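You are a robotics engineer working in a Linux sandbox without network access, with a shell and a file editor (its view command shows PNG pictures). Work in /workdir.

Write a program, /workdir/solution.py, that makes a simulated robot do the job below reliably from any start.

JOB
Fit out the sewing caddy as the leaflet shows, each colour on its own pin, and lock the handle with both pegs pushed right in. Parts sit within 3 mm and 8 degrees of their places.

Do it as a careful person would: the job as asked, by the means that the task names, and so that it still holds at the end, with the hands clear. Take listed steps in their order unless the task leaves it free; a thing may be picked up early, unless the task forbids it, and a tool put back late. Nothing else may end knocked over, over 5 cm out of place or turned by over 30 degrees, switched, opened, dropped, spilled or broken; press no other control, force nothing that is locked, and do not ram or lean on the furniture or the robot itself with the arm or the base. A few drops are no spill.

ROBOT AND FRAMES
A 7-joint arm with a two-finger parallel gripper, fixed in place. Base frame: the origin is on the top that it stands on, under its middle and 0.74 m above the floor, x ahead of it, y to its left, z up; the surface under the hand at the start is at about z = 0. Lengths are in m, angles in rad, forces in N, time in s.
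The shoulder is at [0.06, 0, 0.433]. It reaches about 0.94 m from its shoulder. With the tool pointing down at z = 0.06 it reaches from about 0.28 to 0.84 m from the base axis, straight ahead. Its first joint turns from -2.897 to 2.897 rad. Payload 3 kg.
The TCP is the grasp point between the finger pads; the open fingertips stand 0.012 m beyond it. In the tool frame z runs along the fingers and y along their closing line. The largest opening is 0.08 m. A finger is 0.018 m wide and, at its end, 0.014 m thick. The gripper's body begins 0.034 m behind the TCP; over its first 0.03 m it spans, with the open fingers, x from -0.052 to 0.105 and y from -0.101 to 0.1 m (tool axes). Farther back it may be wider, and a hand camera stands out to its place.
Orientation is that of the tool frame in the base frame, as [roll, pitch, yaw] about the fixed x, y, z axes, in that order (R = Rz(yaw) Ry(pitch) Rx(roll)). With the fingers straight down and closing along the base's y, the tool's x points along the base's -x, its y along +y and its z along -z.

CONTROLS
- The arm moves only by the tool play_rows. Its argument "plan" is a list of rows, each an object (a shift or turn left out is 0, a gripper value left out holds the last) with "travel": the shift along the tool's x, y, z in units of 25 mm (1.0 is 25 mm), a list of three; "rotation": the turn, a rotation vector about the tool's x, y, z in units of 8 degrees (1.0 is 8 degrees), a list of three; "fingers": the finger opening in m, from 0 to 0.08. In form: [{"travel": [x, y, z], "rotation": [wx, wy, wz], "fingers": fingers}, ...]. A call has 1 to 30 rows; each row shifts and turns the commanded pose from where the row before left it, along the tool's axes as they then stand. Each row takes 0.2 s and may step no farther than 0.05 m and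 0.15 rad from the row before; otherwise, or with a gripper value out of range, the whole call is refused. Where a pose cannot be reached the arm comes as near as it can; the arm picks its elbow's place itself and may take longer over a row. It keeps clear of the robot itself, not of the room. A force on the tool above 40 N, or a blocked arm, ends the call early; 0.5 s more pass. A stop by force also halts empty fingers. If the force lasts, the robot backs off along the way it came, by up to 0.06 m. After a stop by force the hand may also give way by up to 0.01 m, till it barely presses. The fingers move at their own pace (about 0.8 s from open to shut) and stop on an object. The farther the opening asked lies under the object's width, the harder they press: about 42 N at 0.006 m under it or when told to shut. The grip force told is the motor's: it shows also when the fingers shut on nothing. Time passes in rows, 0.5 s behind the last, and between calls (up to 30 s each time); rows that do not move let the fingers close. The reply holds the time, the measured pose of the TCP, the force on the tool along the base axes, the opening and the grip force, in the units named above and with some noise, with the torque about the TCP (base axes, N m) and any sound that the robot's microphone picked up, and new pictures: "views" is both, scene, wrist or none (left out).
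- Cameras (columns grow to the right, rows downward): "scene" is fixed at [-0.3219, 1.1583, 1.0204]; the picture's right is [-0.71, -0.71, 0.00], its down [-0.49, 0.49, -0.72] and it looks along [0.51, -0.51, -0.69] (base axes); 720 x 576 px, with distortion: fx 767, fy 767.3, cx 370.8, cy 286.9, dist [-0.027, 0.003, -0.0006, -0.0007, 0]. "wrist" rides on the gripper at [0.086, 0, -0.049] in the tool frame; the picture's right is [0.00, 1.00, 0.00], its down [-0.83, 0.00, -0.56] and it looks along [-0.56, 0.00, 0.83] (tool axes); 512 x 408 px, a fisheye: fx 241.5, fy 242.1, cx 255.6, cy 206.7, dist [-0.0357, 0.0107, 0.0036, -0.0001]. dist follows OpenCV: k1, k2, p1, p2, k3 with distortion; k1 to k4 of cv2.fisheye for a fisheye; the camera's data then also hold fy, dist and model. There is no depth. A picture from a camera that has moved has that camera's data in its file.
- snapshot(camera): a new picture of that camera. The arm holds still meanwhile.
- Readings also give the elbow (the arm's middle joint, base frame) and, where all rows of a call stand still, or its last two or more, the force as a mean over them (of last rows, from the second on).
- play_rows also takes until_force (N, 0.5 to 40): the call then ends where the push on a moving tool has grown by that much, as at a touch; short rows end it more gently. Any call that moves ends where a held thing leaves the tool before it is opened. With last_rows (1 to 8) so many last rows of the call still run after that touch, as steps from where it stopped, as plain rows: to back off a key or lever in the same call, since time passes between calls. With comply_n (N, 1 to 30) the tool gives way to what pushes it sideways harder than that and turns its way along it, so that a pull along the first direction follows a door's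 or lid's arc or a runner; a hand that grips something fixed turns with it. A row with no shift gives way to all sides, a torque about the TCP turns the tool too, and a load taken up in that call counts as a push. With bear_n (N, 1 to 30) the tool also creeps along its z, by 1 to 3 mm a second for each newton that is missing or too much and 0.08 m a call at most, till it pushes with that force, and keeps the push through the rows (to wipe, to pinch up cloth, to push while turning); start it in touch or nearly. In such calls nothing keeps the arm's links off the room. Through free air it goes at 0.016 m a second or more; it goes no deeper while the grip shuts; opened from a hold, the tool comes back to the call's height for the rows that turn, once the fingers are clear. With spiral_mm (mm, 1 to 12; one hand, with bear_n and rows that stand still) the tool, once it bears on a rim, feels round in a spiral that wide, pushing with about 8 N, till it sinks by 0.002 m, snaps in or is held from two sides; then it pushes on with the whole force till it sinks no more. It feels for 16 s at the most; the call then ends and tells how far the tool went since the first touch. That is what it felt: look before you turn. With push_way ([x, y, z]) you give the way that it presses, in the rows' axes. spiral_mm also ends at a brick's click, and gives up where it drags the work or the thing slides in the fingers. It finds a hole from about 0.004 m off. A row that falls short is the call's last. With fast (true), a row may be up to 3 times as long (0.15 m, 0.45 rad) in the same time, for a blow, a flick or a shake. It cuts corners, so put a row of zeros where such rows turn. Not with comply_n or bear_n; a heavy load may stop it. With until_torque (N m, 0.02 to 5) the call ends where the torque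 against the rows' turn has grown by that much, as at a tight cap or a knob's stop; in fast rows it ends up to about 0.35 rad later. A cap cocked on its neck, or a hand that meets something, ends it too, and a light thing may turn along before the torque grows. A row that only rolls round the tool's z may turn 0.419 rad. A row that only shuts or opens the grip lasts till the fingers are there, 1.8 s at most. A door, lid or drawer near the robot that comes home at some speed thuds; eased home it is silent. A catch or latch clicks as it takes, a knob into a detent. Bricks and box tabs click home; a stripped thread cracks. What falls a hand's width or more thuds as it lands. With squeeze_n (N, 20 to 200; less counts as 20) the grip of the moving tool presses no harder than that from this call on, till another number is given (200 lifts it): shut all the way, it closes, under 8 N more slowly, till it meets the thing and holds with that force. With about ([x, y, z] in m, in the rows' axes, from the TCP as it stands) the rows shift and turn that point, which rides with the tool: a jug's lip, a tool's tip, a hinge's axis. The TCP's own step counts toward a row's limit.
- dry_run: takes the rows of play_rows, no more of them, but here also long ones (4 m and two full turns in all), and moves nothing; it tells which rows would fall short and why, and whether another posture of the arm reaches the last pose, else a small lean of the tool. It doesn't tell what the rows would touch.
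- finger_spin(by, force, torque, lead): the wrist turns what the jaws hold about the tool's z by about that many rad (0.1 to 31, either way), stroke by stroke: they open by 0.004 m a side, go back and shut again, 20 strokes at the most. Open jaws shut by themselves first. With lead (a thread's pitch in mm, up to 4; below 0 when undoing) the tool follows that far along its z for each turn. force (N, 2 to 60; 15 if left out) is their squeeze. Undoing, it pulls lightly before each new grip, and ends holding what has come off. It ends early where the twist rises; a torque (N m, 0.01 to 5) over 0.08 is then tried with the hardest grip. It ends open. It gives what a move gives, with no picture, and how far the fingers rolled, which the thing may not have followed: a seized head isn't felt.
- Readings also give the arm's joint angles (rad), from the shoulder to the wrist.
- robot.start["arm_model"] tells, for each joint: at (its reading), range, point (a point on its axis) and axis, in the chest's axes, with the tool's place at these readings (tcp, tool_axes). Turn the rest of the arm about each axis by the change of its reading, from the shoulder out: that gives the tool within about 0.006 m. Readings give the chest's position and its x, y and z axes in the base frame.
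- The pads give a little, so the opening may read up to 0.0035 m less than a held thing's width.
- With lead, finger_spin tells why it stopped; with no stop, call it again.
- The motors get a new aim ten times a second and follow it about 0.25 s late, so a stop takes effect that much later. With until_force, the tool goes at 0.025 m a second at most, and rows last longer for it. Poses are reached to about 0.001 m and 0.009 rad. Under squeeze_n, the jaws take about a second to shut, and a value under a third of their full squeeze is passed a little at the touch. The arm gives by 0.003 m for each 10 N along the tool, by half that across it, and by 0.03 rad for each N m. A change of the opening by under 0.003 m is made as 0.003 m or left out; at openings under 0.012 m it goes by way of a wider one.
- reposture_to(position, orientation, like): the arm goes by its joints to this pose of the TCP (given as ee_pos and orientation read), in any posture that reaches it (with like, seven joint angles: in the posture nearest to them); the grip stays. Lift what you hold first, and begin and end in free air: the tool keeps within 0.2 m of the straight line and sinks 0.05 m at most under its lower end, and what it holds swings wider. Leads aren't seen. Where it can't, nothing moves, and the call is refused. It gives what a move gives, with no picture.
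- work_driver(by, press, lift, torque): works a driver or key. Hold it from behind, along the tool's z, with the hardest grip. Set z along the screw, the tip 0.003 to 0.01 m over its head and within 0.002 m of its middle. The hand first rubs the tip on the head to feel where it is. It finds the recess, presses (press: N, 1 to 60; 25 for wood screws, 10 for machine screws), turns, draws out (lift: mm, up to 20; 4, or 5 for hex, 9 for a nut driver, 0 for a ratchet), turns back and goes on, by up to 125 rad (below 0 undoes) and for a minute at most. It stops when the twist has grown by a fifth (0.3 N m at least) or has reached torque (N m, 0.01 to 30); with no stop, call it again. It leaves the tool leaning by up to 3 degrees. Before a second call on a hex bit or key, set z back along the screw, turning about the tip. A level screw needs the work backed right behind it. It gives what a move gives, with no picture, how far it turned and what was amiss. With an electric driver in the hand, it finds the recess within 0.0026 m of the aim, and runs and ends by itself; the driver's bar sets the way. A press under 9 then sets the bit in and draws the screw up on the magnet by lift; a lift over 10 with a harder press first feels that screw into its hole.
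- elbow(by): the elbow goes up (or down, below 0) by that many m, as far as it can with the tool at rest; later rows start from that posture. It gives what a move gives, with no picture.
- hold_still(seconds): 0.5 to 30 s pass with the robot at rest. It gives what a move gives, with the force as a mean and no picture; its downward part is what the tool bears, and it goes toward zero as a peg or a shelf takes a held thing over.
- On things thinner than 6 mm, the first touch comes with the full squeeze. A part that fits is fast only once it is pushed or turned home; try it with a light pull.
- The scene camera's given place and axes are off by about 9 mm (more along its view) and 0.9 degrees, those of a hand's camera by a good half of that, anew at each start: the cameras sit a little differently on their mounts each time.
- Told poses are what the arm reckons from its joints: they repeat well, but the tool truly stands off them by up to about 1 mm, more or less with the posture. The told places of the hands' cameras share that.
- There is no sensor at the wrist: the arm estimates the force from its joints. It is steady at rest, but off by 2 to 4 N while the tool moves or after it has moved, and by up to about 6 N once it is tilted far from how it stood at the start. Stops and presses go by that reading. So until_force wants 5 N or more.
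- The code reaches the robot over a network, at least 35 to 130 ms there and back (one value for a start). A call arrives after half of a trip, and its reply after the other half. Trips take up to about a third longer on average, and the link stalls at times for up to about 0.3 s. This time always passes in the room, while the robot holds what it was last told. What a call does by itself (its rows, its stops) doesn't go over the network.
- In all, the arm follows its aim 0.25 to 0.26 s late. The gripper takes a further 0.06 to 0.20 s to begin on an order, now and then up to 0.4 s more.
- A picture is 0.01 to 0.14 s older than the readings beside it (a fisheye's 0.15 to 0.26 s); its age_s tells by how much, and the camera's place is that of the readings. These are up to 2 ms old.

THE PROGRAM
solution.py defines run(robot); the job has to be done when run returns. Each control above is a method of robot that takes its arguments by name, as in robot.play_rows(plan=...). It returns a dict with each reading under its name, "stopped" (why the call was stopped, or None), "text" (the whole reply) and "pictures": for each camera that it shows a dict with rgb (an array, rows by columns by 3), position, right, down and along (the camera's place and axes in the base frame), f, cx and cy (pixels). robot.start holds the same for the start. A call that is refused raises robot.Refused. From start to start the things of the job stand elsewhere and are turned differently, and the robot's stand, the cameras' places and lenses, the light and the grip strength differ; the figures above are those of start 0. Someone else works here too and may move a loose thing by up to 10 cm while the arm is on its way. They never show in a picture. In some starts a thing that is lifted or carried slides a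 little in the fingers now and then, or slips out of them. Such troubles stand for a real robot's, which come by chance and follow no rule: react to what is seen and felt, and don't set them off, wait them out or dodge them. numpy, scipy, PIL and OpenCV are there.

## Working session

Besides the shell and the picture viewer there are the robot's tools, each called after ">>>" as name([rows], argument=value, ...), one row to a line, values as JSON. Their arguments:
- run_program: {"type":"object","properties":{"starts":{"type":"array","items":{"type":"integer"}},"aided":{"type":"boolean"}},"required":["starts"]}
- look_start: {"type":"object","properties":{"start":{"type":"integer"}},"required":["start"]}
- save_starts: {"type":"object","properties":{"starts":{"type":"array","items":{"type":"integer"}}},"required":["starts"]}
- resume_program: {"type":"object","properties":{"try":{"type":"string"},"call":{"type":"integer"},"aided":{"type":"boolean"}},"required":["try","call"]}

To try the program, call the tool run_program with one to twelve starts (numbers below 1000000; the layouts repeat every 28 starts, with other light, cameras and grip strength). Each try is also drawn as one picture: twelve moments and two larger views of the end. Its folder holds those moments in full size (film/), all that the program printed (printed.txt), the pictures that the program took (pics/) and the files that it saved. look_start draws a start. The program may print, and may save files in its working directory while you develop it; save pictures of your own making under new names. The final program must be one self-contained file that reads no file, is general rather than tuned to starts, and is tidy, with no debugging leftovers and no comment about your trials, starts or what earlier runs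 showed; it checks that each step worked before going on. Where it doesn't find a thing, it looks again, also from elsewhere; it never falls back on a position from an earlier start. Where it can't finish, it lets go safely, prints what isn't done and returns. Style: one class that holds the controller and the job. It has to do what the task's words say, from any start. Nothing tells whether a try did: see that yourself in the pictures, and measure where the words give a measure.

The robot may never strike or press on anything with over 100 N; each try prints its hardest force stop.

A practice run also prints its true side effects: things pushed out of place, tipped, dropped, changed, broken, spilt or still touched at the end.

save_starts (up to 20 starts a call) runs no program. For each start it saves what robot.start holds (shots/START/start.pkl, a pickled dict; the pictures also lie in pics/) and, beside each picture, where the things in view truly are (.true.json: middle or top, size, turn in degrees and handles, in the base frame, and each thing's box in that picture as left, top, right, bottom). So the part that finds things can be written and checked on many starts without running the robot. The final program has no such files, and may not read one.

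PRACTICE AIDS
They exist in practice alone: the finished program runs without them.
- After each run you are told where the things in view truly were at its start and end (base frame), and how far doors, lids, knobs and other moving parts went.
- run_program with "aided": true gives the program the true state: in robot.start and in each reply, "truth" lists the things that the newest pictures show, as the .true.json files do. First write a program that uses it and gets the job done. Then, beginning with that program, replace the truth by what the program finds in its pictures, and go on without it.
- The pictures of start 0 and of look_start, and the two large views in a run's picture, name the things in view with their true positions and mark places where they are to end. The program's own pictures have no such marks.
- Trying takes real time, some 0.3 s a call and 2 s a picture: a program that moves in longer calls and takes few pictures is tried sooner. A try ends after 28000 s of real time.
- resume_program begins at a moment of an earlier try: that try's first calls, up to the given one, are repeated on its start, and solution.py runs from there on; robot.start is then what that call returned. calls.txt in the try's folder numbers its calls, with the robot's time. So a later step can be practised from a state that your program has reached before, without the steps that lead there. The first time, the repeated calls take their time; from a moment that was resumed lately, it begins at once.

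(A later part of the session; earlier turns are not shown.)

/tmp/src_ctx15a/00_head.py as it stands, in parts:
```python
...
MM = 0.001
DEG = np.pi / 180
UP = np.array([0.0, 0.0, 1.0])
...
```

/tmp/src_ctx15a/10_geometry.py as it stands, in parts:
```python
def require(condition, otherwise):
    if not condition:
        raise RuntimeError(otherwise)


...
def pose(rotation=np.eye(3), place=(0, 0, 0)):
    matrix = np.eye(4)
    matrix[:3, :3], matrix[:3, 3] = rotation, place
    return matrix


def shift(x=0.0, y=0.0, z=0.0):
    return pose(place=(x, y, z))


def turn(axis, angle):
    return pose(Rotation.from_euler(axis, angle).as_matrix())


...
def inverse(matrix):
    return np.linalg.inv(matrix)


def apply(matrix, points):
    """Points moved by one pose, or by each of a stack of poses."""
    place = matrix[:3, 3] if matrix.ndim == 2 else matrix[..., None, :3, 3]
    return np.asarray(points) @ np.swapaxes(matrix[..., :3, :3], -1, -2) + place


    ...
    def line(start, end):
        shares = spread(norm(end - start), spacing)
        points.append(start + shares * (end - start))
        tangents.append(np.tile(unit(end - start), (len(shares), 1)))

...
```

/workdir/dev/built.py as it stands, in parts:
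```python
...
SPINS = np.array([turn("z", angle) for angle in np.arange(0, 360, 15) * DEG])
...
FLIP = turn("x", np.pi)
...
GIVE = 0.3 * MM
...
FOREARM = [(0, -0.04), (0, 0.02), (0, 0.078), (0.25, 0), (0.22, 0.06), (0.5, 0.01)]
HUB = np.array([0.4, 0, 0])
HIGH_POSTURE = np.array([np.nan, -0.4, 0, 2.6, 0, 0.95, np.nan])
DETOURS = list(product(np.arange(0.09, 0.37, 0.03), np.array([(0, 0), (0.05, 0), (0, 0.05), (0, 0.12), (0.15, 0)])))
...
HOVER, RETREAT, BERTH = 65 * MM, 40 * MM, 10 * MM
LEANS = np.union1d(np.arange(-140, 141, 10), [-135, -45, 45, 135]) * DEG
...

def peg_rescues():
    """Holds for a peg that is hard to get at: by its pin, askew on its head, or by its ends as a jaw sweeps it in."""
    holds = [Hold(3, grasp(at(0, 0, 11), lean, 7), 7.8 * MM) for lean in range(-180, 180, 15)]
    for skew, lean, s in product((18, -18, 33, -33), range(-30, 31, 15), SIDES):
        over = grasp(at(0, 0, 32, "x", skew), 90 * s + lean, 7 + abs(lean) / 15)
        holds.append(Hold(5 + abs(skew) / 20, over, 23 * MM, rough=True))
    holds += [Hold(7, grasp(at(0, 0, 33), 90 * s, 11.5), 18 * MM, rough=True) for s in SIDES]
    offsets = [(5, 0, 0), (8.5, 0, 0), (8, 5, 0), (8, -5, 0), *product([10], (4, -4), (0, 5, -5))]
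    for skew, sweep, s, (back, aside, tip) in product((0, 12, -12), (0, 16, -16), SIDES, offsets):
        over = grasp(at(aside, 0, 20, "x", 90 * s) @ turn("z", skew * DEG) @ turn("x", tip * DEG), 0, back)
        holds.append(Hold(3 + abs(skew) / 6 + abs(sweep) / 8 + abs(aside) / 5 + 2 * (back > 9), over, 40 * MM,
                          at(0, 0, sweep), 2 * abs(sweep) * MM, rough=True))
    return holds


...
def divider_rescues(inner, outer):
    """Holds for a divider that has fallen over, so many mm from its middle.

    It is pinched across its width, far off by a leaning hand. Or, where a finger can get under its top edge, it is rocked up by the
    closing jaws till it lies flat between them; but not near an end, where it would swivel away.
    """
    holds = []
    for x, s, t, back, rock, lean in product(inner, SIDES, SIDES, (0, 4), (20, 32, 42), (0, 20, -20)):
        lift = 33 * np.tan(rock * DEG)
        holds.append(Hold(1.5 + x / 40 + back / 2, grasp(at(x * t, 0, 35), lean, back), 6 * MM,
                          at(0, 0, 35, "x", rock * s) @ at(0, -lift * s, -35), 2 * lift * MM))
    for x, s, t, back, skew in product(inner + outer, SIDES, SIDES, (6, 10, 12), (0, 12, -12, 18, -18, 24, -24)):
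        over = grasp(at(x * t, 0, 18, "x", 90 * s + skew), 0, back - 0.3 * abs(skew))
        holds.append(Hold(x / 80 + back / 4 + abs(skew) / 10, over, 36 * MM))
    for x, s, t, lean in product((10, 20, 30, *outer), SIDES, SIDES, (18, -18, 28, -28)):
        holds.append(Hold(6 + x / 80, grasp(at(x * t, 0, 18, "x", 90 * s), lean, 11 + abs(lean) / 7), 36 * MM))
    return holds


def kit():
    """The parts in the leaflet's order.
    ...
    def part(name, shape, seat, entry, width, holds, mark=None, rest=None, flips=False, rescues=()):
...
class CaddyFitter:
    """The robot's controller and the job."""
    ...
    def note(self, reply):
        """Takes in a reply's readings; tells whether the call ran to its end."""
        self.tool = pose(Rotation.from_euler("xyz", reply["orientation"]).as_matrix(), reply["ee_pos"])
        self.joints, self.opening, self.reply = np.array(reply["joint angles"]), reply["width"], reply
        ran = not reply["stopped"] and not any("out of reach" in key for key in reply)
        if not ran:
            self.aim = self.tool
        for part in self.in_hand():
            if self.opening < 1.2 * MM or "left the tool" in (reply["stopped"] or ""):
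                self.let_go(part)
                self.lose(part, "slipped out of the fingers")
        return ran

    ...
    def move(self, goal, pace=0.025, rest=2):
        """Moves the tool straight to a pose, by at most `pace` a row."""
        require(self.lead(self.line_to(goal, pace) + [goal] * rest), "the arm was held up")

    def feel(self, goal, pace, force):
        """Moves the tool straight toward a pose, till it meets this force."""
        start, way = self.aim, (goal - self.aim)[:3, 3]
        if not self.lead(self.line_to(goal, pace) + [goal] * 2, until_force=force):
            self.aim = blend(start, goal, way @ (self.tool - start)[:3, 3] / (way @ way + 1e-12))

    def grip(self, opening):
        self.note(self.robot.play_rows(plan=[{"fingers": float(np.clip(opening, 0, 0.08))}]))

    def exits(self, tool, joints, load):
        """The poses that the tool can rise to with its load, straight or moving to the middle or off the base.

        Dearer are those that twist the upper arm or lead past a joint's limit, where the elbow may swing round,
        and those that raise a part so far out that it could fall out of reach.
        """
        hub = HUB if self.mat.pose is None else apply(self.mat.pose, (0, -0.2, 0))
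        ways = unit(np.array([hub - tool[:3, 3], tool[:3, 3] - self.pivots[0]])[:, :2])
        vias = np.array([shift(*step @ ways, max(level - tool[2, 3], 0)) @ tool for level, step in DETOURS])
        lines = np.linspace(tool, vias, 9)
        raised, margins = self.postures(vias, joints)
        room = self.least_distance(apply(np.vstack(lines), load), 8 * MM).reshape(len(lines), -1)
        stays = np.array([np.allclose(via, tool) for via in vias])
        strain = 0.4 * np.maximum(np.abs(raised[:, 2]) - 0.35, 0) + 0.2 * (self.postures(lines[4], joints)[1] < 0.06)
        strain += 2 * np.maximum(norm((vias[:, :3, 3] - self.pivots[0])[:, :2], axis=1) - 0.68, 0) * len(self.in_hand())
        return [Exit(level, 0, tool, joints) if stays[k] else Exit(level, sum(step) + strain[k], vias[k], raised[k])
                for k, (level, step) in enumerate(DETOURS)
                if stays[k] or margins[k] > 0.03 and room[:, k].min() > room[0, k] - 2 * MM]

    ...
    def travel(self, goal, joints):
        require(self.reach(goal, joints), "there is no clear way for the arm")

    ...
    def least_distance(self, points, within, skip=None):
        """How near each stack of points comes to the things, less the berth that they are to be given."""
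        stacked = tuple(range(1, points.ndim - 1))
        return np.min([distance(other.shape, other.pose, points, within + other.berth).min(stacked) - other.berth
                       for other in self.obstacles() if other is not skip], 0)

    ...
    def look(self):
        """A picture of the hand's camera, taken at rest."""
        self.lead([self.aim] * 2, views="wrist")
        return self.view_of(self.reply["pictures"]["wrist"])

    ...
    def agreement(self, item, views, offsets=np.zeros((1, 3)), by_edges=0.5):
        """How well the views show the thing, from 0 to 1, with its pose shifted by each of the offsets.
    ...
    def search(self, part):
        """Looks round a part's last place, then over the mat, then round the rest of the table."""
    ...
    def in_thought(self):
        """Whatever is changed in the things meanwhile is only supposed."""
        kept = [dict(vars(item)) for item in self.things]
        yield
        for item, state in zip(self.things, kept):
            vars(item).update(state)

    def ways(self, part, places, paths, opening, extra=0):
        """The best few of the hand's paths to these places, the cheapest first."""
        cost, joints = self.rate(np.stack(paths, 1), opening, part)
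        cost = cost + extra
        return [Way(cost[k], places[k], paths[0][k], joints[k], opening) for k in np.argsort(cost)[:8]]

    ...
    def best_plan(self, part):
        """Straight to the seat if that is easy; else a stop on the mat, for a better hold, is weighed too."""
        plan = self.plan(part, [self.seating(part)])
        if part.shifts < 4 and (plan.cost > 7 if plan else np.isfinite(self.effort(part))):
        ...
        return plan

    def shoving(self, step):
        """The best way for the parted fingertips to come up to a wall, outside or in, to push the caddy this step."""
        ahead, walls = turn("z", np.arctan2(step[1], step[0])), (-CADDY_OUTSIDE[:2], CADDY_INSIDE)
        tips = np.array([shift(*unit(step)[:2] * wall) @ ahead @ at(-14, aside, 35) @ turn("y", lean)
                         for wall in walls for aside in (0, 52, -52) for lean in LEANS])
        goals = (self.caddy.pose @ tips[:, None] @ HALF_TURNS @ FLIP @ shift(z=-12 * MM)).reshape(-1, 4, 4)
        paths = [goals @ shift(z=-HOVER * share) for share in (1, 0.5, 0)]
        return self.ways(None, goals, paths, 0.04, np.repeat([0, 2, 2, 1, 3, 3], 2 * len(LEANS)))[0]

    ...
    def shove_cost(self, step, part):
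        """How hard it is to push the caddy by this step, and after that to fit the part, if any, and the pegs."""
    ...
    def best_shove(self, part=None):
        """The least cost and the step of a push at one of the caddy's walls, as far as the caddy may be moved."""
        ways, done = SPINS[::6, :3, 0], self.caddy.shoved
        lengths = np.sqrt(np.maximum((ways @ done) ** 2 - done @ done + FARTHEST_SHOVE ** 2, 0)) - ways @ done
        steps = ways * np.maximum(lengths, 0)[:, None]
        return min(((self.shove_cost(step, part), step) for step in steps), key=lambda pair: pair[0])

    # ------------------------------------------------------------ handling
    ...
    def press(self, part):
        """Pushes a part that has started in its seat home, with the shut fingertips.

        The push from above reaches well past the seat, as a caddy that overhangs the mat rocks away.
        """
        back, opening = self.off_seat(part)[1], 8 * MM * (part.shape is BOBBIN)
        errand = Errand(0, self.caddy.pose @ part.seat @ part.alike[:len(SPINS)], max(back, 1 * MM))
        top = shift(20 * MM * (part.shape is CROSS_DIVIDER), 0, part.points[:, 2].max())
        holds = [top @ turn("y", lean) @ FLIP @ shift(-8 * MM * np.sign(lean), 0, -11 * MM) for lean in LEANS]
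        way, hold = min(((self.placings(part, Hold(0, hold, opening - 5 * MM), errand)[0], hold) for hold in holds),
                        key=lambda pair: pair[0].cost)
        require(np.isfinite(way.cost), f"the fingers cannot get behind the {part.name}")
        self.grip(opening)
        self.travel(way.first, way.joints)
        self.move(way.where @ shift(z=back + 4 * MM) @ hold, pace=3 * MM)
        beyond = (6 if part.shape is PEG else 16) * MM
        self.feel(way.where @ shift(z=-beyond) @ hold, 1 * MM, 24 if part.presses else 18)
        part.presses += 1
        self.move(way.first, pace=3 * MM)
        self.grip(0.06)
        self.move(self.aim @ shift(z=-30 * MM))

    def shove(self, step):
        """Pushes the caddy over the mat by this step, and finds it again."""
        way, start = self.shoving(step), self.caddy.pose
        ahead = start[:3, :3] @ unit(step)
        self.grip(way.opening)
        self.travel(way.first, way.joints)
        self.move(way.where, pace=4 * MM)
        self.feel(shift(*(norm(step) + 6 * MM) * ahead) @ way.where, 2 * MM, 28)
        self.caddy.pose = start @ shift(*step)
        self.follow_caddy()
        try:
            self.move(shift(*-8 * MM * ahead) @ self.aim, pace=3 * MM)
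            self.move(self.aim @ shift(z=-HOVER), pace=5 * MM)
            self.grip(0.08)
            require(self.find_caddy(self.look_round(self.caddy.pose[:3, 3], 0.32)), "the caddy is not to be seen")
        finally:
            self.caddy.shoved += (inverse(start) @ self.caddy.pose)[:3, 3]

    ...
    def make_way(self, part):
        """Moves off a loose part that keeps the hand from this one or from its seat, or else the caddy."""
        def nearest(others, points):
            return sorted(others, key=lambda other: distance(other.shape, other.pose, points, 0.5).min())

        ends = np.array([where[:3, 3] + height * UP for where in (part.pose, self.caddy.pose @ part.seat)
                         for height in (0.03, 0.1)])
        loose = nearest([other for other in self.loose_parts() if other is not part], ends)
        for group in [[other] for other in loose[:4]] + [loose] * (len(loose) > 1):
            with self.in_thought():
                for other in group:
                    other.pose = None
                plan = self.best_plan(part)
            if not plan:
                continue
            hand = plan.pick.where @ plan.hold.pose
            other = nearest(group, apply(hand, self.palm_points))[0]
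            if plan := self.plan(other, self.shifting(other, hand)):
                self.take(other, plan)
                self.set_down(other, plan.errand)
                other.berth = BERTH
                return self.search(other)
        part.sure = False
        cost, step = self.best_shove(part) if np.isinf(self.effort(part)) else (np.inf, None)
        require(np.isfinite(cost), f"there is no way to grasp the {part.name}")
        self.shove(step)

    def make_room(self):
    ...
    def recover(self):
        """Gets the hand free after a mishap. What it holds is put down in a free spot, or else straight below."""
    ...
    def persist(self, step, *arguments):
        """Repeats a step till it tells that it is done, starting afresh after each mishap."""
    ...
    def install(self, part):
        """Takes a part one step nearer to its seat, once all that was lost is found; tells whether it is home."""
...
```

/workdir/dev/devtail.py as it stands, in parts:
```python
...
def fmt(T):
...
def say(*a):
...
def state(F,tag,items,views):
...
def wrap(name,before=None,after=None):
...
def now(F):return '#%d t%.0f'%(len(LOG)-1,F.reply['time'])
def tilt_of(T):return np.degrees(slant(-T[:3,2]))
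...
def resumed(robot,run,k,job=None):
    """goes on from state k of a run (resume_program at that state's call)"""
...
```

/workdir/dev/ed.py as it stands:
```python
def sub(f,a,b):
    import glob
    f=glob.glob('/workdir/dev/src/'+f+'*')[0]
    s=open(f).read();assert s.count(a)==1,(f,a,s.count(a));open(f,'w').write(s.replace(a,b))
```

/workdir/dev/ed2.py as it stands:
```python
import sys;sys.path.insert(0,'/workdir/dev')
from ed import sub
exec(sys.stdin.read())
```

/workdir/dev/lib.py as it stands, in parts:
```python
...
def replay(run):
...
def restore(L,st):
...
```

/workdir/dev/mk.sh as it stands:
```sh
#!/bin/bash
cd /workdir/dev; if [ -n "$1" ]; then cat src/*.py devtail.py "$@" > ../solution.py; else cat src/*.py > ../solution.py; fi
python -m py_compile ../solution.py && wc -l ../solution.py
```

```bash
cd /workdir/dev; python ed2.py <<'E'
sub('50_','''        """The least cost and the step of a push at one of the caddy's walls, as far as the caddy may be moved."""
''','''        """The least cost and the step of a push at a wall of the caddy: as far as it may be moved, or else less."""
''')
sub('50_','''        steps = ways * np.maximum(lengths, 0)[:, None]
        return min(((self.shove_cost(step, part), step) for step in steps), key=lambda pair: pair[0])
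''','''        for share in (1, 0.45):
            steps = share * ways * np.maximum(lengths, 0)[:, None]
            best = min(((self.shove_cost(step, part), step) for step in steps), key=lambda pair: pair[0])
            if np.isfinite(best[0]):
                break
        return best
''')
sub('20_','''    It is pinched across its width, far off by a leaning hand. Or, where a finger can get under its top edge, it is rocked up by the
    closing jaws till it lies flat between them; but not near an end, where it would swivel away.
''','''    It is pinched across its width, far off by a leaning hand. Or, where a finger can get under its top edge, it is
    rocked up by the closing jaws till it lies flat between them; but not near an end, where it would swivel away.
''')
E
cat x_fresh2.py x_case.py; cat src/45_look.py; cat devtail.py | head -120
```

```text
def fresh(robot,n,done,hints,upto=16,lost=()):
    import glob,json
    first=pickle.load(open(f'/workdir/shots/{n}/start.pkl','rb'));now_=robot.start
    T=json.load(open(glob.glob(f'/workdir/shots/{n}/pics/*scene*.true.json')[0]));T=T['things'] if isinstance(T,dict) else T
    class R:
        start=first
        def __getattr__(s,n):return getattr(robot,n)
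    def go(F):
        F.locate_mat();F.robot.keep('resume',{},now_);F.note(now_);F.aim=F.tool
        F.set_mat(mat_from_truth(T));F.caddy.pose=caddy_truth(T)
        for p in F.parts:p.pose=None if p.mark else F.mat.pose@p.rest
        for k,h in hints.items():F.parts[k].pose=F.parts[k].last=h(F) if callable(h) else h
        for k in done:F.parts[k].fitted=F.parts[k].seat
        F.follow_caddy();F.grip(.08 if F.tool[2,3]>.12 else F.opening+.007);F.feel(shift(z=max(.2-F.tool[2,3],.01))@F.aim,5*MM,15)
        V=F.tour();F.find_pads(V);F.polish(F.mat,V,[F.mat.pose],slack(5,.3,.1,1));F.set_mat(F.mat.pose);F.find_caddy(V)
        F.refine([(F.caddy,slack(3,2,2,1))],V,(4,3,2,1.5),calibrate=True);F.follow_caddy()
        for p in F.pegs:p.last=F.mat.pose@p.rest
        F.find_parts([p for k,p in enumerate(F.parts) if k not in done and k not in lost],V);F.pair_pegs()
        for k in lost:
            with suppress(RuntimeError):F.lose(F.parts[k],'was dropped')
        try:
            for p in F.parts[:upto] if isinstance(upto,int) else [F.parts[k] for k in upto]:
                if p.fitted is None:F.persist(F.install,p)
        except RuntimeError as e:print('gave up',e)
        with suppress(RuntimeError):F.retire()
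        print([p.name for k,p in enumerate(F.parts) if p.fitted is not None and k not in done],'fitted')
    dev_run(R(),go)
def run(robot):
    print(robot.start['ee_pos'],robot.start['orientation'],robot.start['stopped'])
    fresh(robot,1000,range(13),{13:at(845,-322,19.8,'z',106.9)@turn('x',92.7*DEG)},[13],lost=[13])
    # ------------------------------------------------------------ looking round

    def look_at(self, target, away, side, slope):
        """A list of one picture of a level frame's origin, from that side; empty if the hand can't get there."""
        ray = (target @ turn("z", side * DEG) @ turn("y", slope * DEG))[:3, 2]
        goals = along(-ray, target[:3, 3] + away * ray) @ SPINS @ inverse(GAZE)
        cost, joints = self.rate(goals[:, None], self.opening)
        cost += 0.15 * np.abs(joints - self.joints).max(1)
        for best in np.argsort(cost)[:3]:
            if np.isfinite(cost[best]) and self.reach(goals[best], joints[best]):
                return [self.look()]
        return []

    def look_round(self, point, away):
        target = pose(self.mat.pose[:3, :3], point)
        return [view for side in (-45, 45, 135, 225)
                for view in self.look_at(target, away, side, 30) or self.look_at(target, away + 0.03, side, 10)]

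    def tour(self):
        """Pictures of the whole workplace; the fingers' changing gap helps to place the camera."""
        views = []
        for ((x, y), away, side, slope), opening in zip(TOUR, TOUR_OPENINGS):
            if abs(opening - self.opening) > 5 * MM:
                self.grip(opening)
            views += self.look_at(self.mat.pose @ shift(x * MM, y * MM, 0.02), away * MM, side, slope)
        require(len(views) > 3, "the hand cannot get round the mat")
        return views

    def locate_mat(self):
        """Finds the mat in the scene's picture, with the arm moved aside if need be."""
        picture = self.robot.start["pictures"]["scene"]
        for aside in (0.25, -0.25, 0, None):
            self.tints.clear()
            if self.find_mat([self.view_of(picture, on_hand=False)]):
                return
            self.set_mat(None)
            require(aside is not None, "the mat is not to be seen")
            goal = shift(*HUB) @ shift(0, aside, 0.4) @ turn("y", np.pi)
            self.travel(goal, self.postures(goal[None])[0][0])
            picture = self.robot.snapshot(camera="scene")["pictures"]["scene"]

    def survey(self):
        """Finds the mat, the caddy and the parts, and learns how the hand's camera sits."""
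        self.locate_mat()
        for part in self.parts:
            part.pose = None if part.mark else self.mat.pose @ part.rest
        views = self.tour()
        self.find_pads(views)
        require(self.find_mat(views), "the mat is not to be seen from the hand")
        guesses = [self.mat.pose @ turn("z", k * DEG) for k in (-1, 0, 1)]
        self.polish(self.mat, views, self.best_of(self.mat, views, guesses, 3 * SQUARE, keep=1), slack(5, 0.3, 0.1, 1))
        self.set_mat(self.mat.pose)
        require(self.find_caddy(views), "the caddy is not to be seen")
        self.refine([(self.caddy, slack(3, 2, 2, 1))], views, (4, 3, 2, 1.5), calibrate=True)
        for peg in self.pegs:
            peg.last = self.mat.pose @ peg.rest
        self.find_parts(self.parts, views)
        self.pair_pegs()
        return True

    def pair_pegs(self):
        """Gives each peg the seat at its own end of the caddy."""
        one, other = self.pegs
        ends = [0 if peg.pose is None else (inverse(self.caddy.pose) @ peg.pose)[0, 3] for peg in self.pegs]
        if ends[0] < ends[1]:
            one.seat, other.seat = other.seat, one.seat

    def lose(self, part, why):
        part.last, part.pose, part.sure, part.lost = part.pose, None, False, True
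        raise RuntimeError(f"the {part.name} {why}")

    def search(self, part):
        """Looks round a part's last place, then over the mat, then round the rest of the table."""
        self.grip(0.08)
        if part.last is not None:
            target = apply(part.last, part.shape.middle) * (1, 1, 0) + 0.02 * UP
            away = part.shape.radius + (0.2 if part.pose is None else 0.14)
            self.find_parts([part], self.look_round(target, away))
        if part.pose is None:
            self.find_parts([part], self.tour())
        for place in apply(self.mat.pose, OUTSKIRTS):
            if part.pose is None:
                self.find_parts([part], self.look_round(place, 0.27))
        require(part.pose is not None, f"the {part.name} is not to be seen")
        part.sure, part.lost = True, False

    def check_caddy(self, views):
        """Refits the caddy, or finds it anew if it has been moved. Views from very near are left out."""
        last = self.caddy.pose
        views = [view for view in views if distance(CADDY, last, self.camera(view)[None, :3, 3]) > 42 * MM]
        if views and self.track(self.caddy, views, np.eye(3)[:2], STEADY) < 1.2 * SEEN:
            self.caddy.pose = last
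            self.move(shift(z=max(0.2 - self.aim[2, 3], 0.03)) @ self.aim)
            self.find_caddy(self.look_round(last[:3, 3], 0.33))
            raise RuntimeError("the caddy was not where it had been")
        self.follow_caddy()


import pickle, time, traceback, functools, warnings
warnings.filterwarnings('ignore',message='Gimbal')
np.set_printoptions(precision=1,suppress=True,linewidth=200)
def fmt(T):
    return np.r_[T[:3,3]*1e3,np.degrees(Rotation.from_matrix(T[:3,:3]).as_euler('xyz'))]
def truth(r):
    T=r.get('truth',[]);return T['things'] if isinstance(T,dict) else T
def mat_from_truth(T):
    g={t['name']:t for t in T}
    l=np.array(g['long divider']['centre']);h=np.array(g['carrying handle']['centre'])
    yaw=np.arctan2(*(h-l)[1::-1])-np.arctan2(-105,-338)
    return shift(l[0],l[1],0)@turn('z',yaw)@shift(0,-0.0155,0)
def caddy_truth(T):
    c=[t for t in T if t['name']=='sewing caddy'][0]
    return shift(*c['centre'])@turn('z',c['yaw']*DEG)@shift(z=-0.033)
NAMES={'sewing caddy':'caddy','pincushion':'pincushion','steel thimble':'thimble','needle case':'needle case','wound bobbin':'bobbin','carrying handle':'handle','locking peg':'peg','long divider':'long divider','cross divider':'cross divider',**{c+' cotton reel':c+' reel' for c in PINS}}
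LOG,STATES,TRACE=[],[],[None]
def say(*a):
    if TRACE[0]:print(*a,file=TRACE[0],flush=True)
class Proxy:
    def __init__(s,robot):
        s.r=robot;s.start=robot.start;s.Refused=robot.Refused;s.keep('start',{},robot.start)
    def keep(s,name,kw,reply):
        r=dict(reply);r['pictures']={}
        for k,p in (reply.get('pictures') or {}).items():
            p['call']=len(LOG);r['pictures'][k]={**p,'rgb':cv2.imencode('.png',p['rgb'],[cv2.IMWRITE_PNG_COMPRESSION,1])[1]}
        LOG.append((name,kw,r))
        odd=[k[:60] for k in reply if 'out of reach' in k]+[str(reply[k])[:60] for k in reply if 'sound' in k and reply[k]]
        if reply.get('stopped') or odd:say('      #%d'%(len(LOG)-1),name,(reply.get('stopped') or '')[:70],odd or '','F',reply.get('wrist_force'))
    def __getattr__(s,name):
        def call(**kw):
            try:reply=getattr(s.r,name)(**kw)
            except s.Refused as e:
                say('      REFUSED',name,str(e)[:150]);LOG.append((name,kw,{'refused':str(e)}));raise
            s.keep(name,kw,reply);return reply
        return call
def err(F,item,view=None):
    if isinstance(view,list):view=view[0]
    """estimate less truth, in mm"""
    if item.pose is None:return 'none'
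    W=F.placed(item,view or SimpleNamespace(tool=F.tool));c=apply(W,item.shape.middle if item is not F.caddy else (0,0,.033))
    for _,_,r in LOG[::-1]:
        T=[t for t in truth(r) if NAMES.get(t['name'])==item.name] if r.get('pictures') else []
        if T:
            t=min(T,key=lambda t:norm(c-t['centre']))
            dy=(np.degrees(np.arctan2(W[1,0],W[0,0]))-t['yaw']+90)%180-90
            return 'err%s tilt %.0f/%.0f'%((c-t['centre'])*1e3,np.degrees(slant(W[:3,2])),t['tilt'])+('' if item.mark else ' dyaw %.1f'%dy)
        if view is not None and r.get('pictures'):break
    return 'at%s tilt %.0f'%((c*1e3).round(),np.degrees(slant(W[:3,2])))
def state(F,tag,items,views):
    STATES.append(dict(call=len(LOG)-1,tag=tag,items=[F.things.index(i) if False else [k for k,t in enumerate(F.things) if t is i][0] for i in items],mount=F.mount,tints=dict(F.tints),
        views=[(v.lens.get('call',0),v.on_hand,v.nudge.copy()) for v in views],things=[{k:__import__('copy').copy(v) for k,v in vars(t).items() if k in('pose','held','last','sure','fitted','shifts','seat','tries','presses','shoved','berth','lost')} for t in F.things]))
    return 's%d'%(len(STATES)-1)
def wrap(name,before=None,after=None):
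    if not hasattr(CaddyFitter,name):return
    f=getattr(CaddyFitter,name)
    @functools.wraps(f)
    def g(F,*a,**k):
        t=time.process_time()
        if before:before(F,*a)
        r=f(F,*a,**k)
        F.cpu=time.process_time()-t
        if after:after(F,r,*a)
        return r
    setattr(CaddyFitter,name,g)
def now(F):return '#%d t%.0f'%(len(LOG)-1,F.reply['time'])
def tilt_of(T):return np.degrees(slant(-T[:3,2]))
def dump():pickle.dump((LOG[:1],STATES),open('state.pkl','wb'));pickle.dump((LOG,STATES),open('log.pkl','wb'))
def traced():
    wrap('install',lambda F,p:say('==',p.name,now(F),state(F,'install',[p],[])),lambda F,r,p:say('  ->',r,'cpu %.0f'%F.cpu))
    wrap('inspect',lambda F:say('== inspect',now(F),state(F,'inspect',[],[])),lambda F,r:say('  -> cpu %.0f'%F.cpu,[p.name for p in F.parts if p.fitted is None]))
    wrap('fit_seated',None,lambda F,r,p,V:say('    seat',p.name,'%.2f'%r,np.array(F.off_seat(p))*(1e3,1e3,1/DEG),err(F,p,V[0]),state(F,'seat',[p],V)))
    for n in 'take insert press set_down search shift_aside make_way'.split():
        wrap(n,lambda F,p,*a,n=n:say(' ',n,p.name,now(F),state(F,n,[p],[])))
    wrap('shove',lambda F,d:say('  shove',d*1e3,now(F),fmt(inverse(F.mat.pose)@F.caddy.pose),state(F,'shove',[F.caddy],[])),lambda F,r,d:say('   ->',fmt(inverse(F.mat.pose)@F.caddy.pose)))
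    wrap('shove_cost',None,lambda F,r,d,p:say('    shove_cost',d*1e3,'%.1f cpu %.0f'%(r,F.cpu)))
    wrap('make_room',lambda F:say('== room',now(F),state(F,'room',[],[])),lambda F,r:say('  -> cpu %.0f'%F.cpu))
    wrap('recover',lambda F:say('  recover',now(F)))
    wrap('plan',None,lambda F,r,p,*a:say('  plan',p.name,'cpu %.0f'%F.cpu,r and 'cost %.1f hold %s pick cost %.1f tilt %.0f errand %.1f'%(r.cost,fmt(r.hold.pose).round(),r.pick.cost,tilt_of(r.pick.first),r.errand.cost)))
    wrap('take',None,lambda F,r,p,*a:say('    width %.1f force %s'%(F.opening*1e3,F.reply['gripper_force'])))
    wrap('track',None,lambda F,r,p,v,*a:say('    track',p.name,'held'*p.held,'%.2f'%r,err(F,p,v),state(F,'track',[p],v)))
    wrap('find_parts',None,lambda F,r,P,V:[say('    found',state(F,'find',P,V),'cpu %.0f'%F.cpu)]+[say('     ',p.name,'%.2f'%(F.agreement(p,V)[0] if p.pose is not None else 0),err(F,p)) for p in P])
    wrap('find_caddy',None,lambda F,r,V:say('    caddy',err(F,F.caddy),state(F,'caddy',[F.caddy],V)))
    wrap('release',lambda F,p:say('    release',now(F),'off',np.array(F.off_seat(SimpleNamespace(**{**vars(p),'pose':F.tool@p.pose})))*(1e3,1e3,1/DEG),'F',F.reply['wrist_force']))
    wrap('lose',lambda F,p,why:say('    LOSE',p.name,why,now(F),state(F,'lose',[p],[])))
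    global require
    def require(c,o):
        if not c:say('    FAIL',o);raise RuntimeError(o)
def dev_run(robot,job=None):
    TRACE[0]=open('trace.txt','w');traced();F=CaddyFitter(Proxy(robot))
    try:(job or CaddyFitter.run)(F)
    except Exception:
        say(traceback.format_exc());print(traceback.format_exc()[-400:])
    finally:say('END',now(F),'cpu %.0f'%time.process_time(),'rss %.0f'%(__import__('resource').getrusage(0).ru_maxrss/1e3));state(F,'end',[],[]);dump()
def resumed(robot,run,k,job=None):
    """goes on from state k of a run (resume_program at that state's call)"""
    L,S=pickle.load(open(f'/workdir/runs/{run}/state.pkl','rb'));st=S[k];first=dict(L[0][2]);now_=robot.start
    first['pictures']={k:{**p,'rgb':cv2.imdecode(p['rgb'],1)} for k,p in first['pictures'].items()}
    class R:
        start=first
        def __getattr__(s,n):return getattr(robot,n)
    def go(F):
        F.mount,F.tints=st['mount'],dict(st['tints']);F.robot.keep('resume',{},now_);F.note(now_);F.aim=F.tool
        for t,d in zip(F.things,st['things']):vars(t).update(d)
        (job(F) if job else F.fit_out(F.parts))
    dev_run(R(),go)
```

```bash
cd /workdir/dev; grep -n "Way\b\|Plan =\|Errand =\|Hold =" src/00_head.py src/10_geometry.py; grep -n "def tilt_cost" -A6 src/*.py; python ed2.py <<'E'
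sub('50_','''    def shoving(self, step):
''','''    def dragging(self, part):
        """A way for the shut fingertips on to a low part and a step that draws it within their grasp; or None."""
        points, axis = apply(part.pose, part.points), part.pose[:3, 2 if part.mark else 0]
        if np.ptp(points[:, 2]) > 32 * MM:
            return None
        tops, frames = points[points[:, 2] > points[:, 2].max() - 3 * MM], turn("z", np.arctan2(*axis[1::-1])) @ SPINS
        spots = [shift(*tops[norm(tops - top, axis=1) < 0.02].mean(0)) for top in tops[::len(tops) // 12 + 1]]
        goals = np.array([spot @ frame @ fingertips(lean * DEG)
                          for spot, frame, lean in product(spots, frames[::2], (0, 20, -20, 40, -40))])
        inward = apply(self.mat.pose, MAT_HUB) - points.mean(0)
        steps = np.vstack([length * frames[::3, :3, 0] for length in (0.04, 0.08, 0.13, 0.2)])
        for step in sorted(steps, key=lambda step: norm(step) + norm(inward - step)):
            room = self.least_distance(points + np.linspace(0, step, 12)[:, None] + 2 * MM * UP, 0.01, part)
            if room.min() > min(room[0], 0) - 0.5 * MM:
                paths = [goals @ shift(z=-HOVER), *(shift(*step * share) @ goals for share in (1, 0.7, 0.35, 0))]
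                way = self.ways(part, goals, paths, 0)[0]
                with self.in_thought():
                    part.pose = shift(*step) @ part.pose
                    if np.isfinite(way.cost) and self.best_plan(part):
                        return way, step
        return None

    def shoving(self, step):
''')
sub('20_','''def peg_rescues():
''','''def fingertips(lean):
    """The tool's pose with the shut fingertips on a frame's origin, leaning by this angle about the closing line."""
    return turn("y", lean) @ FLIP @ shift(-8 * MM * np.sign(lean), 0, -11 * MM)


def peg_rescues():
''')
sub('60_','''        holds = [top @ turn("y", lean) @ FLIP @ shift(-8 * MM * np.sign(lean), 0, -11 * MM) for lean in LEANS]
''','''        holds = [top @ fingertips(lean) for lean in LEANS]
''')
sub('60_','''    def shove(self, step):
''','''    def drag(self, part, way, step):
        """Bears on a low part with the shut fingertips, and draws it over the ground by this step."""
        self.grip(0)
        self.travel(way.first, way.joints)
        self.move(shift(z=6 * MM) @ way.where, pace=4 * MM)
        self.feel(shift(z=-6 * MM) @ way.where, 1 * MM, 6)
        self.move(shift(z=-4 * GIVE) @ self.aim)
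        start = self.aim
        self.feel(shift(*step) @ start, 3 * MM, 20)
        part.last = part.pose = self.aim @ inverse(start) @ part.pose
        self.move(shift(z=6 * MM) @ self.aim, pace=2 * MM)
        self.move(self.aim @ shift(z=-RETREAT))

    def shove(self, step):
''')
sub('70_','''        """Moves off a loose part that keeps the hand from this one or from its seat, or else the caddy."""
''','''        """Moves off a loose part that keeps the hand from this one or its seat; else the caddy, or the part itself."""
''')
sub('70_','''        require(np.isfinite(cost), f"there is no way to grasp the {part.name}")
        self.shove(step)
''','''        if np.isfinite(cost):
            return self.shove(step)
        require(draw := self.dragging(part), f"there is no way to grasp the {part.name}")
        self.drag(part, *draw)
''')
sub('30_','''apply(self.mat.pose, (0, -0.2, 0))''','''apply(self.mat.pose, MAT_HUB)''')
sub('15_','''HUB = np.array([0.4, 0, 0])
''','''HUB, MAT_HUB = np.array([0.4, 0, 0]), np.array([0, -0.2, 0])
''')
E
cat > t161.py <<'E'
from lib import *
import sys
for run,k in ((sys.argv[1],int(sys.argv[2])),):
  L,S=replay(run)
  F,V,items=restore(L,S[k]);P=items[0];P.rescues=kit()[[p is P for p in F.parts].index(True)].rescues
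  t=time.time();d=F.dragging(P);print(run,d and (d[0].cost,fmt(d[0].where),tilt_of(d[0].where),d[1]*1e3),round(time.time()-t),flush=True)
E
(OMP_NUM_THREADS=1 timeout 560 python t161.py 060_1011 45 &  OMP_NUM_THREADS=1 timeout 560 python t161.py 057_1005 35; wait) | cut -c1-200 | head -70
```

```text
src/00_head.py:23:Hold = namedtuple("Hold", "cost pose width rock play rough", defaults=[np.eye(4), 0, False])
src/00_head.py:25:Way = namedtuple("Way", "cost where first joints opening")
src/00_head.py:27:Errand = namedtuple("Errand", "cost places entry extra", defaults=[0, 0])
src/00_head.py:28:Plan = namedtuple("Plan", "cost hold pick errand")
src/10_geometry.py:66:def tilt_cost(tools):
src/10_geometry.py-67-    tilt = slant(-tools[..., :3, 2])
src/10_geometry.py-68-    return np.where(tilt < 75 * DEG, (tilt / (30 * DEG)) ** 2, np.inf)
src/10_geometry.py-69-
src/10_geometry.py-70-
src/10_geometry.py-71-def levers(frame, points, slopes):
src/10_geometry.py-72-    """How values with these slopes at the points change as the points shift and turn with the frame."""
060_1011 (np.float64(5.674073351919896), array([311.56, 750.44,  27.55, 180.  , -20.  ,  -0.1 ]), np.float64(20.000000000000032), array([-40.  ,   0.07,   0.  ])) 21
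057_1005 (np.float64(0.0), array([ 436.8 , -399.77,   37.99,  180.  ,    0.  ,   97.58]), np.float64(0.0), array([79.3 , 10.56,  0.  ])) 39
```

```bash
cd /workdir/dev; cat > x_case.py <<'E'
def run(robot):
    print(robot.start['ee_pos'],robot.start['orientation'],robot.start['stopped'])
    CaddyFitter.best_shove=lambda F,p=None:(np.inf,None)
    wrap('drag',lambda F,p,w,d:say('  drag',p.name,fmt(w.where),d*1e3,now(F),state(F,'drag',[p],[])),lambda F,r,p,*a:say('   ->',apply(p.pose,p.shape.middle)*1e3))
    global ATTEMPTS
    ATTEMPTS=7
    def job(F):
        F.parts[2].sure=False
        for k in (2,13):F.persist(F.install,F.parts[k])
    resumed(robot,'060_start1011',45,job)
E
./mk.sh x_case.py; sed -n 154,157p /workdir/runs/060_start1011/calls.txt | cut -c1-150
```

```text
1974 ../solution.py
154 419.8 s play_rows
155 420.7 s play_rows
156 451.5 s play_rows
157 458.2 s reposture_to
```

>>> resume_program(try="060_start1011", call=155, aided=true)

```text
start 1011: the program ran to its end; ended at 905 s after 149 calls; force stops 0; side effects: none; picture: runs/061_start1011/film.png
truly, at the start (base frame, m): sewing caddy middle [0.278, 0.5, 0.042], turned -90.0 degrees; long divider middle [0.433, 0.5, 0.027], turned -90.0 degrees; cross divider middle [0.373, 0.775, 0.027], turned 0.0 degrees; cross divider middle [0.373, 0.715, 0.027], turned 0.0 degrees; red cotton reel middle [0.338, 0.248, 0.035], turned -179.0 degrees; orange cotton reel middle [0.093, 0.266, 0.026], turned 37.0 degrees; yellow cotton reel middle [0.439, 0.21, 0.035], turned -28.0 degrees; green cotton reel middle [0.285, 0.312, 0.035], turned 175.0 degrees; blue cotton reel middle [0.288, 0.225, 0.035], turned -90.0 degrees; purple cotton reel middle [0.433, 0.332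, 0.035], turned -35.0 degrees; wound bobbin middle [0.385, 0.175, 0.015], turned 65.0 degrees; pincushion middle [0.213, 0.185, 0.038], turned -90.0 degrees; needle case middle [0.336, 0.199, 0.046], turned -55.0 degrees; steel thimble middle [0.337, 0.141, 0.021], turned 171.0 degrees; carrying handle middle [0.328, 0.838, 0.072], turned 0.0 degrees; locking peg middle [0.108, 0.732, 0.009], turned -17.0 degrees
truly, at the end (base frame, m): sewing caddy middle [0.278, 0.5, 0.042], turned -90.0 degrees; long divider middle [0.278, 0.5, 0.047], turned -90.0 degrees; cross divider middle [0.37, 0.745, 0.012], turned 0.0 degrees; cross divider middle [0.278, 0.458, 0.047], turned 0.0 degrees; red cotton reel middle [0.338, 0.248, 0.035], turned -179.0 degrees; orange cotton reel middle [0.093, 0.266, 0.026], turned 37.0 degrees; yellow cotton reel middle [0.439, 0.21, 0.035], turned -28.0 degrees; green cotton reel middle [0.285, 0.312, 0.035], turned 175.0 degrees; blue cotton reel middle [0.288, 0.225, 0.035], turned -90.0 degrees; purple cotton reel middle [0.433, 0.332, 0.035], turned -35.0 degrees; wound bobbin middle [0.385, 0.175, 0.015], turned 65.0 degrees; pincushion middle [0.213, 0.185, 0.038], turned -90.0 degrees; needle case middle [0.336, 0.199, 0.046], turned -55.0 degrees; steel thimble middle [0.337, 0.141, 0.021], turned 171.0 degrees; carrying handle middle [0.424, 0.562, 0.042], turned -90.0 degrees; locking peg middle [0.108, 0.732, 0.009], turned -17.0 degrees
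[0.2788, 0.7886, 0.2163] [2.695, -0.063, 1.401] None
Trying again: the cross divider cannot be got at.
Trying again: the cross divider did not come between the fingers.
Trying again: the cross divider did not come between the fingers.
Trying again: there is no way to grasp the cross divider.
F)
        ~~~~~~~~~~~~~~~~~~~~~~~~^^^
  File "solution.py", line 1963, in go
    (job(F) if job else F.fit_out(F.parts))
     ~~~^^^
  File "solution.py", line 1973, in job
    for k in (2,13):F.persist(F.install,F.parts[k])
                    ~~~~~~~~~^^^^^^^^^^^^^^^^^^^^^^
  File "solution.py", line 1802, in persist
    raise RuntimeError("no attempt is left")
RuntimeError: no attempt is left
```

```bash
cd /workdir/dev; ./mk.sh; cut -c1-200 /workdir/runs/061_start1011/trace.txt | head -90
```

```text
1857 ../solution.py
== cross divider #1 t421 s0
  search cross divider #1 t421 s1
    found s2 cpu 2
      cross divider 0.62 err[-0.1 -0.   0.1] tilt 88/90 dyaw -0.1
  plan cross divider cpu 1 None
  make_way cross divider #14 t448 s3
  plan cross divider cpu 1 None
  plan cross divider cpu 1 None
  plan cross divider cpu 1 None
  plan cross divider cpu 1 None
  plan cross divider cpu 1 None
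  plan cross divider cpu 1 None
  plan cross divider cpu 4 cost 21.0 hold [-72.  12.  18.  90.   0.   0.] pick cost 5.6 tilt 2 errand 7.0
  drag cross divider [311.6 750.5  28.  180.  -20.   -0.1] [-40.   0.   0.] #14 t448 s4
      #19 play_rows stopped in row 2: the force on the tool changed by as much as was aske  F [-1.6, -0.3, 0.6]
   -> [330.9 745.   12.1]
  -> False cpu 77
== cross divider #23 t498 s5
  search cross divider #23 t498 s6
    found s7 cpu 45
      cross divider 0.34 err[-3.6 -5.3 17.2] tilt 34/90 dyaw -0.1
  plan cross divider cpu 4 cost 5.1 hold [-40.   0.  35. 180.   0.   0.] pick cost 1.8 tilt 2 errand 0.0
  take cross divider #37 t525 s8
    track cross divider  0.32 err[-2.2 -0.6 17.2] tilt 34/90 dyaw -0.1 s9
      #43 play_rows  ['out of reach, approached as far as the arm can'] F [-0.9, 0.1, -0.3]
    LOSE cross divider cannot be got at #43 t567 s10
  recover #43 t567
== cross divider #45 t571 s11
  search cross divider #45 t571 s12
    found s13 cpu 32
      cross divider 0.57 err[-0.1 -0.2 -0.4] tilt 89/90 dyaw -0.1
  plan cross divider cpu 1 None
  make_way cross divider #58 t597 s14
  plan cross divider cpu 1 None
  plan cross divider cpu 1 None
  plan cross divider cpu 1 None
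  plan cross divider cpu 1 None
  plan cross divider cpu 1 None
  plan cross divider cpu 1 None
  plan cross divider cpu 4 cost 24.0 hold [ 76. -13.  18. -90.   0.  18.] pick cost 4.7 tilt 18 errand 7.0
  drag cross divider [311.6 750.4  27.5 180.  -20.   -0.1] [-40.    0.1   0. ] #58 t597 s15
      #63 play_rows stopped in row 3: the force on the tool changed by as much as was aske  F [0.3, -0.5, -0.2]
   -> [330.9 744.9  11.6]
  -> False cpu 101
== cross divider #67 t646 s16
  search cross divider #67 t646 s17
    found s18 cpu 45
      cross divider 0.34 err[-3.8 -6.  18.1] tilt 32/90 dyaw -0.1
  plan cross divider cpu 6 cost 6.4 hold [ 40.   0.  39. 180.   0.   0.] pick cost 1.5 tilt 1 errand 0.0
  take cross divider #81 t673 s19
    track cross divider  0.33 err[-9.6 -1.  18. ] tilt 32/90 dyaw -0.3 s20
    LOSE cross divider did not come between the fingers #88 t721 s21
  recover #88 t721
== cross divider #90 t725 s22
  search cross divider #90 t725 s23
    found s24 cpu 31
      cross divider 0.58 err[-0.  -0.2 -0.4] tilt 89/90 dyaw -0.1
  plan cross divider cpu 1 None
  make_way cross divider #104 t749 s25
  plan cross divider cpu 1 None
  plan cross divider cpu 1 None
  plan cross divider cpu 1 None
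  plan cross divider cpu 1 None
  plan cross divider cpu 1 None
  plan cross divider cpu 1 None
  plan cross divider cpu 4 cost 24.5 hold [ 76. -13.  18. -90.   0.  18.] pick cost 5.3 tilt 18 errand 7.0
  drag cross divider [311.7 750.4  27.5 180.  -20.   -0.1] [-40.    0.1   0. ] #104 t749 s26
      #109 play_rows stopped in row 4: the force on the tool changed by as much as was aske  F [-0.4, -0.5, 0.5]
   -> [331.  744.9  11.6]
  -> False cpu 103
== cross divider #113 t799 s27
  search cross divider #113 t799 s28
    found s29 cpu 44
      cross divider 0.37 err[-0.5  7.1 17.7] tilt 26/90 dyaw -0.4
  plan cross divider cpu 7 cost 6.8 hold [-41.   0.  39. 180. -20.   0.] pick cost 1.2 tilt 21 errand 0.0
  take cross divider #127 t828 s30
    track cross divider  0.31 err[ 0.1  7.5 17.7] tilt 26/90 dyaw -0.1 s31
    LOSE cross divider did not come between the fingers #134 t873 s32
  recover #134 t873
== cross divider #136 t878 s33
  search cross divider #136 t878 s34
    found s35 cpu 41
      cross divider 0.57 err[ 0.3  0.1 -0.4] tilt 88/90 dyaw -0.1
  plan cross divider cpu 1 None
  make_way cross divider #150 t905 s36
  plan cross divider cpu 1 None
  plan cross divider cpu 1 None
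  plan cross divider cpu 1 None
  plan cross divider cpu 1 None
  plan cross divider cpu 1 None
```

```bash
cd /workdir/dev; cat > t162.py <<'E'
from lib import *
L,S=replay('061_1011')
for a in (16,60,106):
  for n in range(a,a+8):
    name,kw,r=L[n];print(n,name,len(kw.get('plan',[])),np.array(r.get('ee_pos',0))*1e3,r.get('wrist_force'),r.get('width'),(r.get('stopped') or '')[:40],np.round(r.get('joint angles',[0]*4)[3],2))
  print()
E
OMP_NUM_THREADS=1 python t162.py
```

```text
16 reposture_to 0 [289.4 750.5  89.8] [-0.5, -0.2, 1.1] 0.0  0.96
17 play_rows 3 [289.6 750.4  89. ] [0.0, -0.9, 1.1] 0.0  0.96
18 play_rows 17 [310.1 750.7  34.3] [-4.4, -1.6, 3.5] 0.0  0.67
19 play_rows 15 [310.4 750.8  34.5] [-1.6, -0.3, 0.6] 0.0 stopped in row 2: the force on the tool  0.66
20 play_rows 3 [310.5 750.8  34.4] [-3.7, 1.1, 2.4] 0.0  0.67
21 play_rows 16 [270.9 750.8  33.1] [0.8, -0.1, 0.8] 0.0  0.82
22 play_rows 5 [271.1 751.   39.6] [0.2, 0.5, -0.3] 0.0  0.85
23 play_rows 4 [256.7 750.5  77.3] [-0.2, -0.2, 0.5] 0.0  1.0

60 reposture_to 0 [289.5 750.8  90. ] [-1.3, 0.4, 0.8] 0.0  0.96
61 play_rows 3 [289.4 750.7  88.7] [-1.3, 0.4, 0.6] 0.0  0.96
62 play_rows 17 [311.6 750.4  33.7] [-1.1, -3.5, 2.0] 0.0  0.67
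63 play_rows 14 [311.8 750.4  33.6] [0.3, -0.5, -0.2] 0.0 stopped in row 3: the force on the tool  0.67
64 play_rows 3 [311.6 750.4  33.6] [-0.7, -3.7, 2.5] 0.0  0.67
65 play_rows 16 [271.2 750.8  32.1] [-0.5, 0.7, 0.1] 0.0  0.82
66 play_rows 6 [270.9 750.6  38.6] [-1.5, -0.5, -1.0] 0.0  0.85
67 play_rows 4 [257.2 749.9  75.6] [-0.3, 0.6, -0.8] 0.0  1.0

106 reposture_to 0 [289.8 750.2  89.7] [-1.0, 0.2, -0.3] 0.0  0.96
107 play_rows 3 [289.7 750.   88.6] [-0.7, 0.2, 0.3] 0.0  0.96
108 play_rows 17 [311.2 749.9  32.5] [-1.2, 0.0, 0.5] 0.0  0.66
109 play_rows 14 [311.3 750.3  31.4] [-0.4, -0.5, 0.5] 0.0 stopped in row 4: the force on the tool  0.64
110 play_rows 3 [311.3 750.3  31.4] [-1.4, -3.9, 3.2] 0.0  0.64
111 play_rows 16 [270.6 750.4  30.2] [0.2, 0.1, -0.5] 0.0  0.81
112 play_rows 6 [270.8 750.8  35.8] [-0.4, -0.3, -1.7] 0.0  0.83
113 play_rows 4 [257.6 750.2  73.7] [0.5, 0.2, 0.6] 0.0  0.99
```

```bash
cd /workdir/dev; python ed2.py <<'E'
sub('60_','''        self.move(shift(z=6 * MM) @ way.where, pace=4 * MM)
        self.feel(shift(z=-6 * MM) @ way.where, 1 * MM, 6)
        self.move(shift(z=-4 * GIVE) @ self.aim)
''','''        self.move(shift(z=8 * MM) @ way.where, pace=4 * MM)
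        self.feel(shift(z=-7 * GIVE) @ way.where, 2 * MM, 16)
''')
sub('60_','''        self.move(shift(z=6 * MM) @ self.aim, pace=2 * MM)
''','''        self.move(shift(z=8 * MM) @ self.aim, pace=2 * MM)
''')
E
cat > x_case.py <<'E'
def run(robot):
    print(robot.start['ee_pos'],robot.start['orientation'],robot.start['stopped'])
    CaddyFitter.best_shove=lambda F,p=None:(np.inf,None)
    wrap('drag',lambda F,p,w,d:say('  drag',p.name,fmt(w.where),d*1e3,now(F),state(F,'drag',[p],[])),lambda F,r,p,*a:say('   ->',apply(p.pose,p.shape.middle)*1e3))
    def job(F):
        P=F.parts[2];old=apply(P.pose,P.shape.middle)
        F.drag(P,*F.dragging(P));F.search(P)
        if F.agreement(P,[F.look()])[0]<.4 or norm(apply(P.pose,P.shape.middle)-old)<.02:return print('no good')
        for k in range(3):
            try:
                if F.install(P):break
            except RuntimeError as e:print(e);F.recover()
    resumed(robot,'060_start1011',45,job)
E
./mk.sh x_case.py
```

```text
1976 ../solution.py
```

>>> resume_program(try="060_start1011", call=155, aided=true)

```text
start 1011: the program ran to its end; ended at 518 s after 23 calls; force stops 0; side effects: none; picture: runs/062_start1011/film.png
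truly, at the start (base frame, m): sewing caddy middle [0.278, 0.5, 0.042], turned -90.0 degrees; long divider middle [0.433, 0.5, 0.027], turned -90.0 degrees; cross divider middle [0.373, 0.775, 0.027], turned 0.0 degrees; cross divider middle [0.373, 0.715, 0.027], turned 0.0 degrees; red cotton reel middle [0.338, 0.248, 0.035], turned -179.0 degrees; orange cotton reel middle [0.093, 0.266, 0.026], turned 37.0 degrees; yellow cotton reel middle [0.439, 0.21, 0.035], turned -28.0 degrees; green cotton reel middle [0.285, 0.312, 0.035], turned 175.0 degrees; blue cotton reel middle [0.288, 0.225, 0.035], turned -90.0 degrees; purple cotton reel middle [0.433, 0.332, 0.035], turned -35.0 degrees; wound bobbin middle [0.385, 0.175, 0.015], turned 65.0 degrees; pincushion middle [0.213, 0.185, 0.038], turned -90.0 degrees; needle case middle [0.336, 0.199, 0.046], turned -55.0 degrees; steel thimble middle [0.337, 0.141, 0.021], turned 171.0 degrees; carrying handle middle [0.328, 0.838, 0.072], turned 0.0 degrees; locking peg middle [0.108, 0.732, 0.009], turned -17.0 degrees
truly, at the end (base frame, m): sewing caddy middle [0.278, 0.5, 0.042], turned -90.0 degrees; long divider middle [0.278, 0.5, 0.047], turned -90.0 degrees; cross divider middle [0.371, 0.745, 0.012], turned 0.0 degrees; cross divider middle [0.278, 0.458, 0.047], turned 0.0 degrees; red cotton reel middle [0.338, 0.248, 0.035], turned -179.0 degrees; orange cotton reel middle [0.093, 0.266, 0.026], turned 37.0 degrees; yellow cotton reel middle [0.439, 0.21, 0.035], turned -28.0 degrees; green cotton reel middle [0.285, 0.312, 0.035], turned 175.0 degrees; blue cotton reel middle [0.288, 0.225, 0.035], turned -90.0 degrees; purple cotton reel middle [0.433, 0.332, 0.035], turned -35.0 degrees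; wound bobbin middle [0.385, 0.175, 0.015], turned 65.0 degrees; pincushion middle [0.213, 0.185, 0.038], turned -90.0 degrees; needle case middle [0.336, 0.199, 0.046], turned -55.0 degrees; steel thimble middle [0.337, 0.141, 0.021], turned 171.0 degrees; carrying handle middle [0.424, 0.562, 0.042], turned -90.0 degrees; locking peg middle [0.108, 0.732, 0.009], turned -17.0 degrees
[0.2788, 0.7886, 0.2163] [2.695, -0.063, 1.401] None
no good
```

```bash
cd /workdir/dev; ./mk.sh; cut -c1-200 $(ls -d /workdir/runs/*_start1011 | tail -1)/trace.txt | head -60
```

```text
1856 ../solution.py
  plan cross divider cpu 1 None
  plan cross divider cpu 4 cost 23.3 hold [-76.  13.  18.  90.  -0.  18.] pick cost 4.4 tilt 18 errand 7.0
  drag cross divider [311.6 750.4  27.6 180.  -20.   -0.1] [-40.    0.1   0. ] #1 t421 s0
      #6 play_rows stopped in row 4: the force on the tool changed by as much as was aske  F [-1.4, -0.8, 1.0]
   -> [330.8 745.   11.6]
  search cross divider #9 t460 s1
    found s2 cpu 36
      cross divider 0.40 err[-1.6  7.3 17.5] tilt 26/90 dyaw -0.1
END #24 t518 cpu 64 rss 644
```

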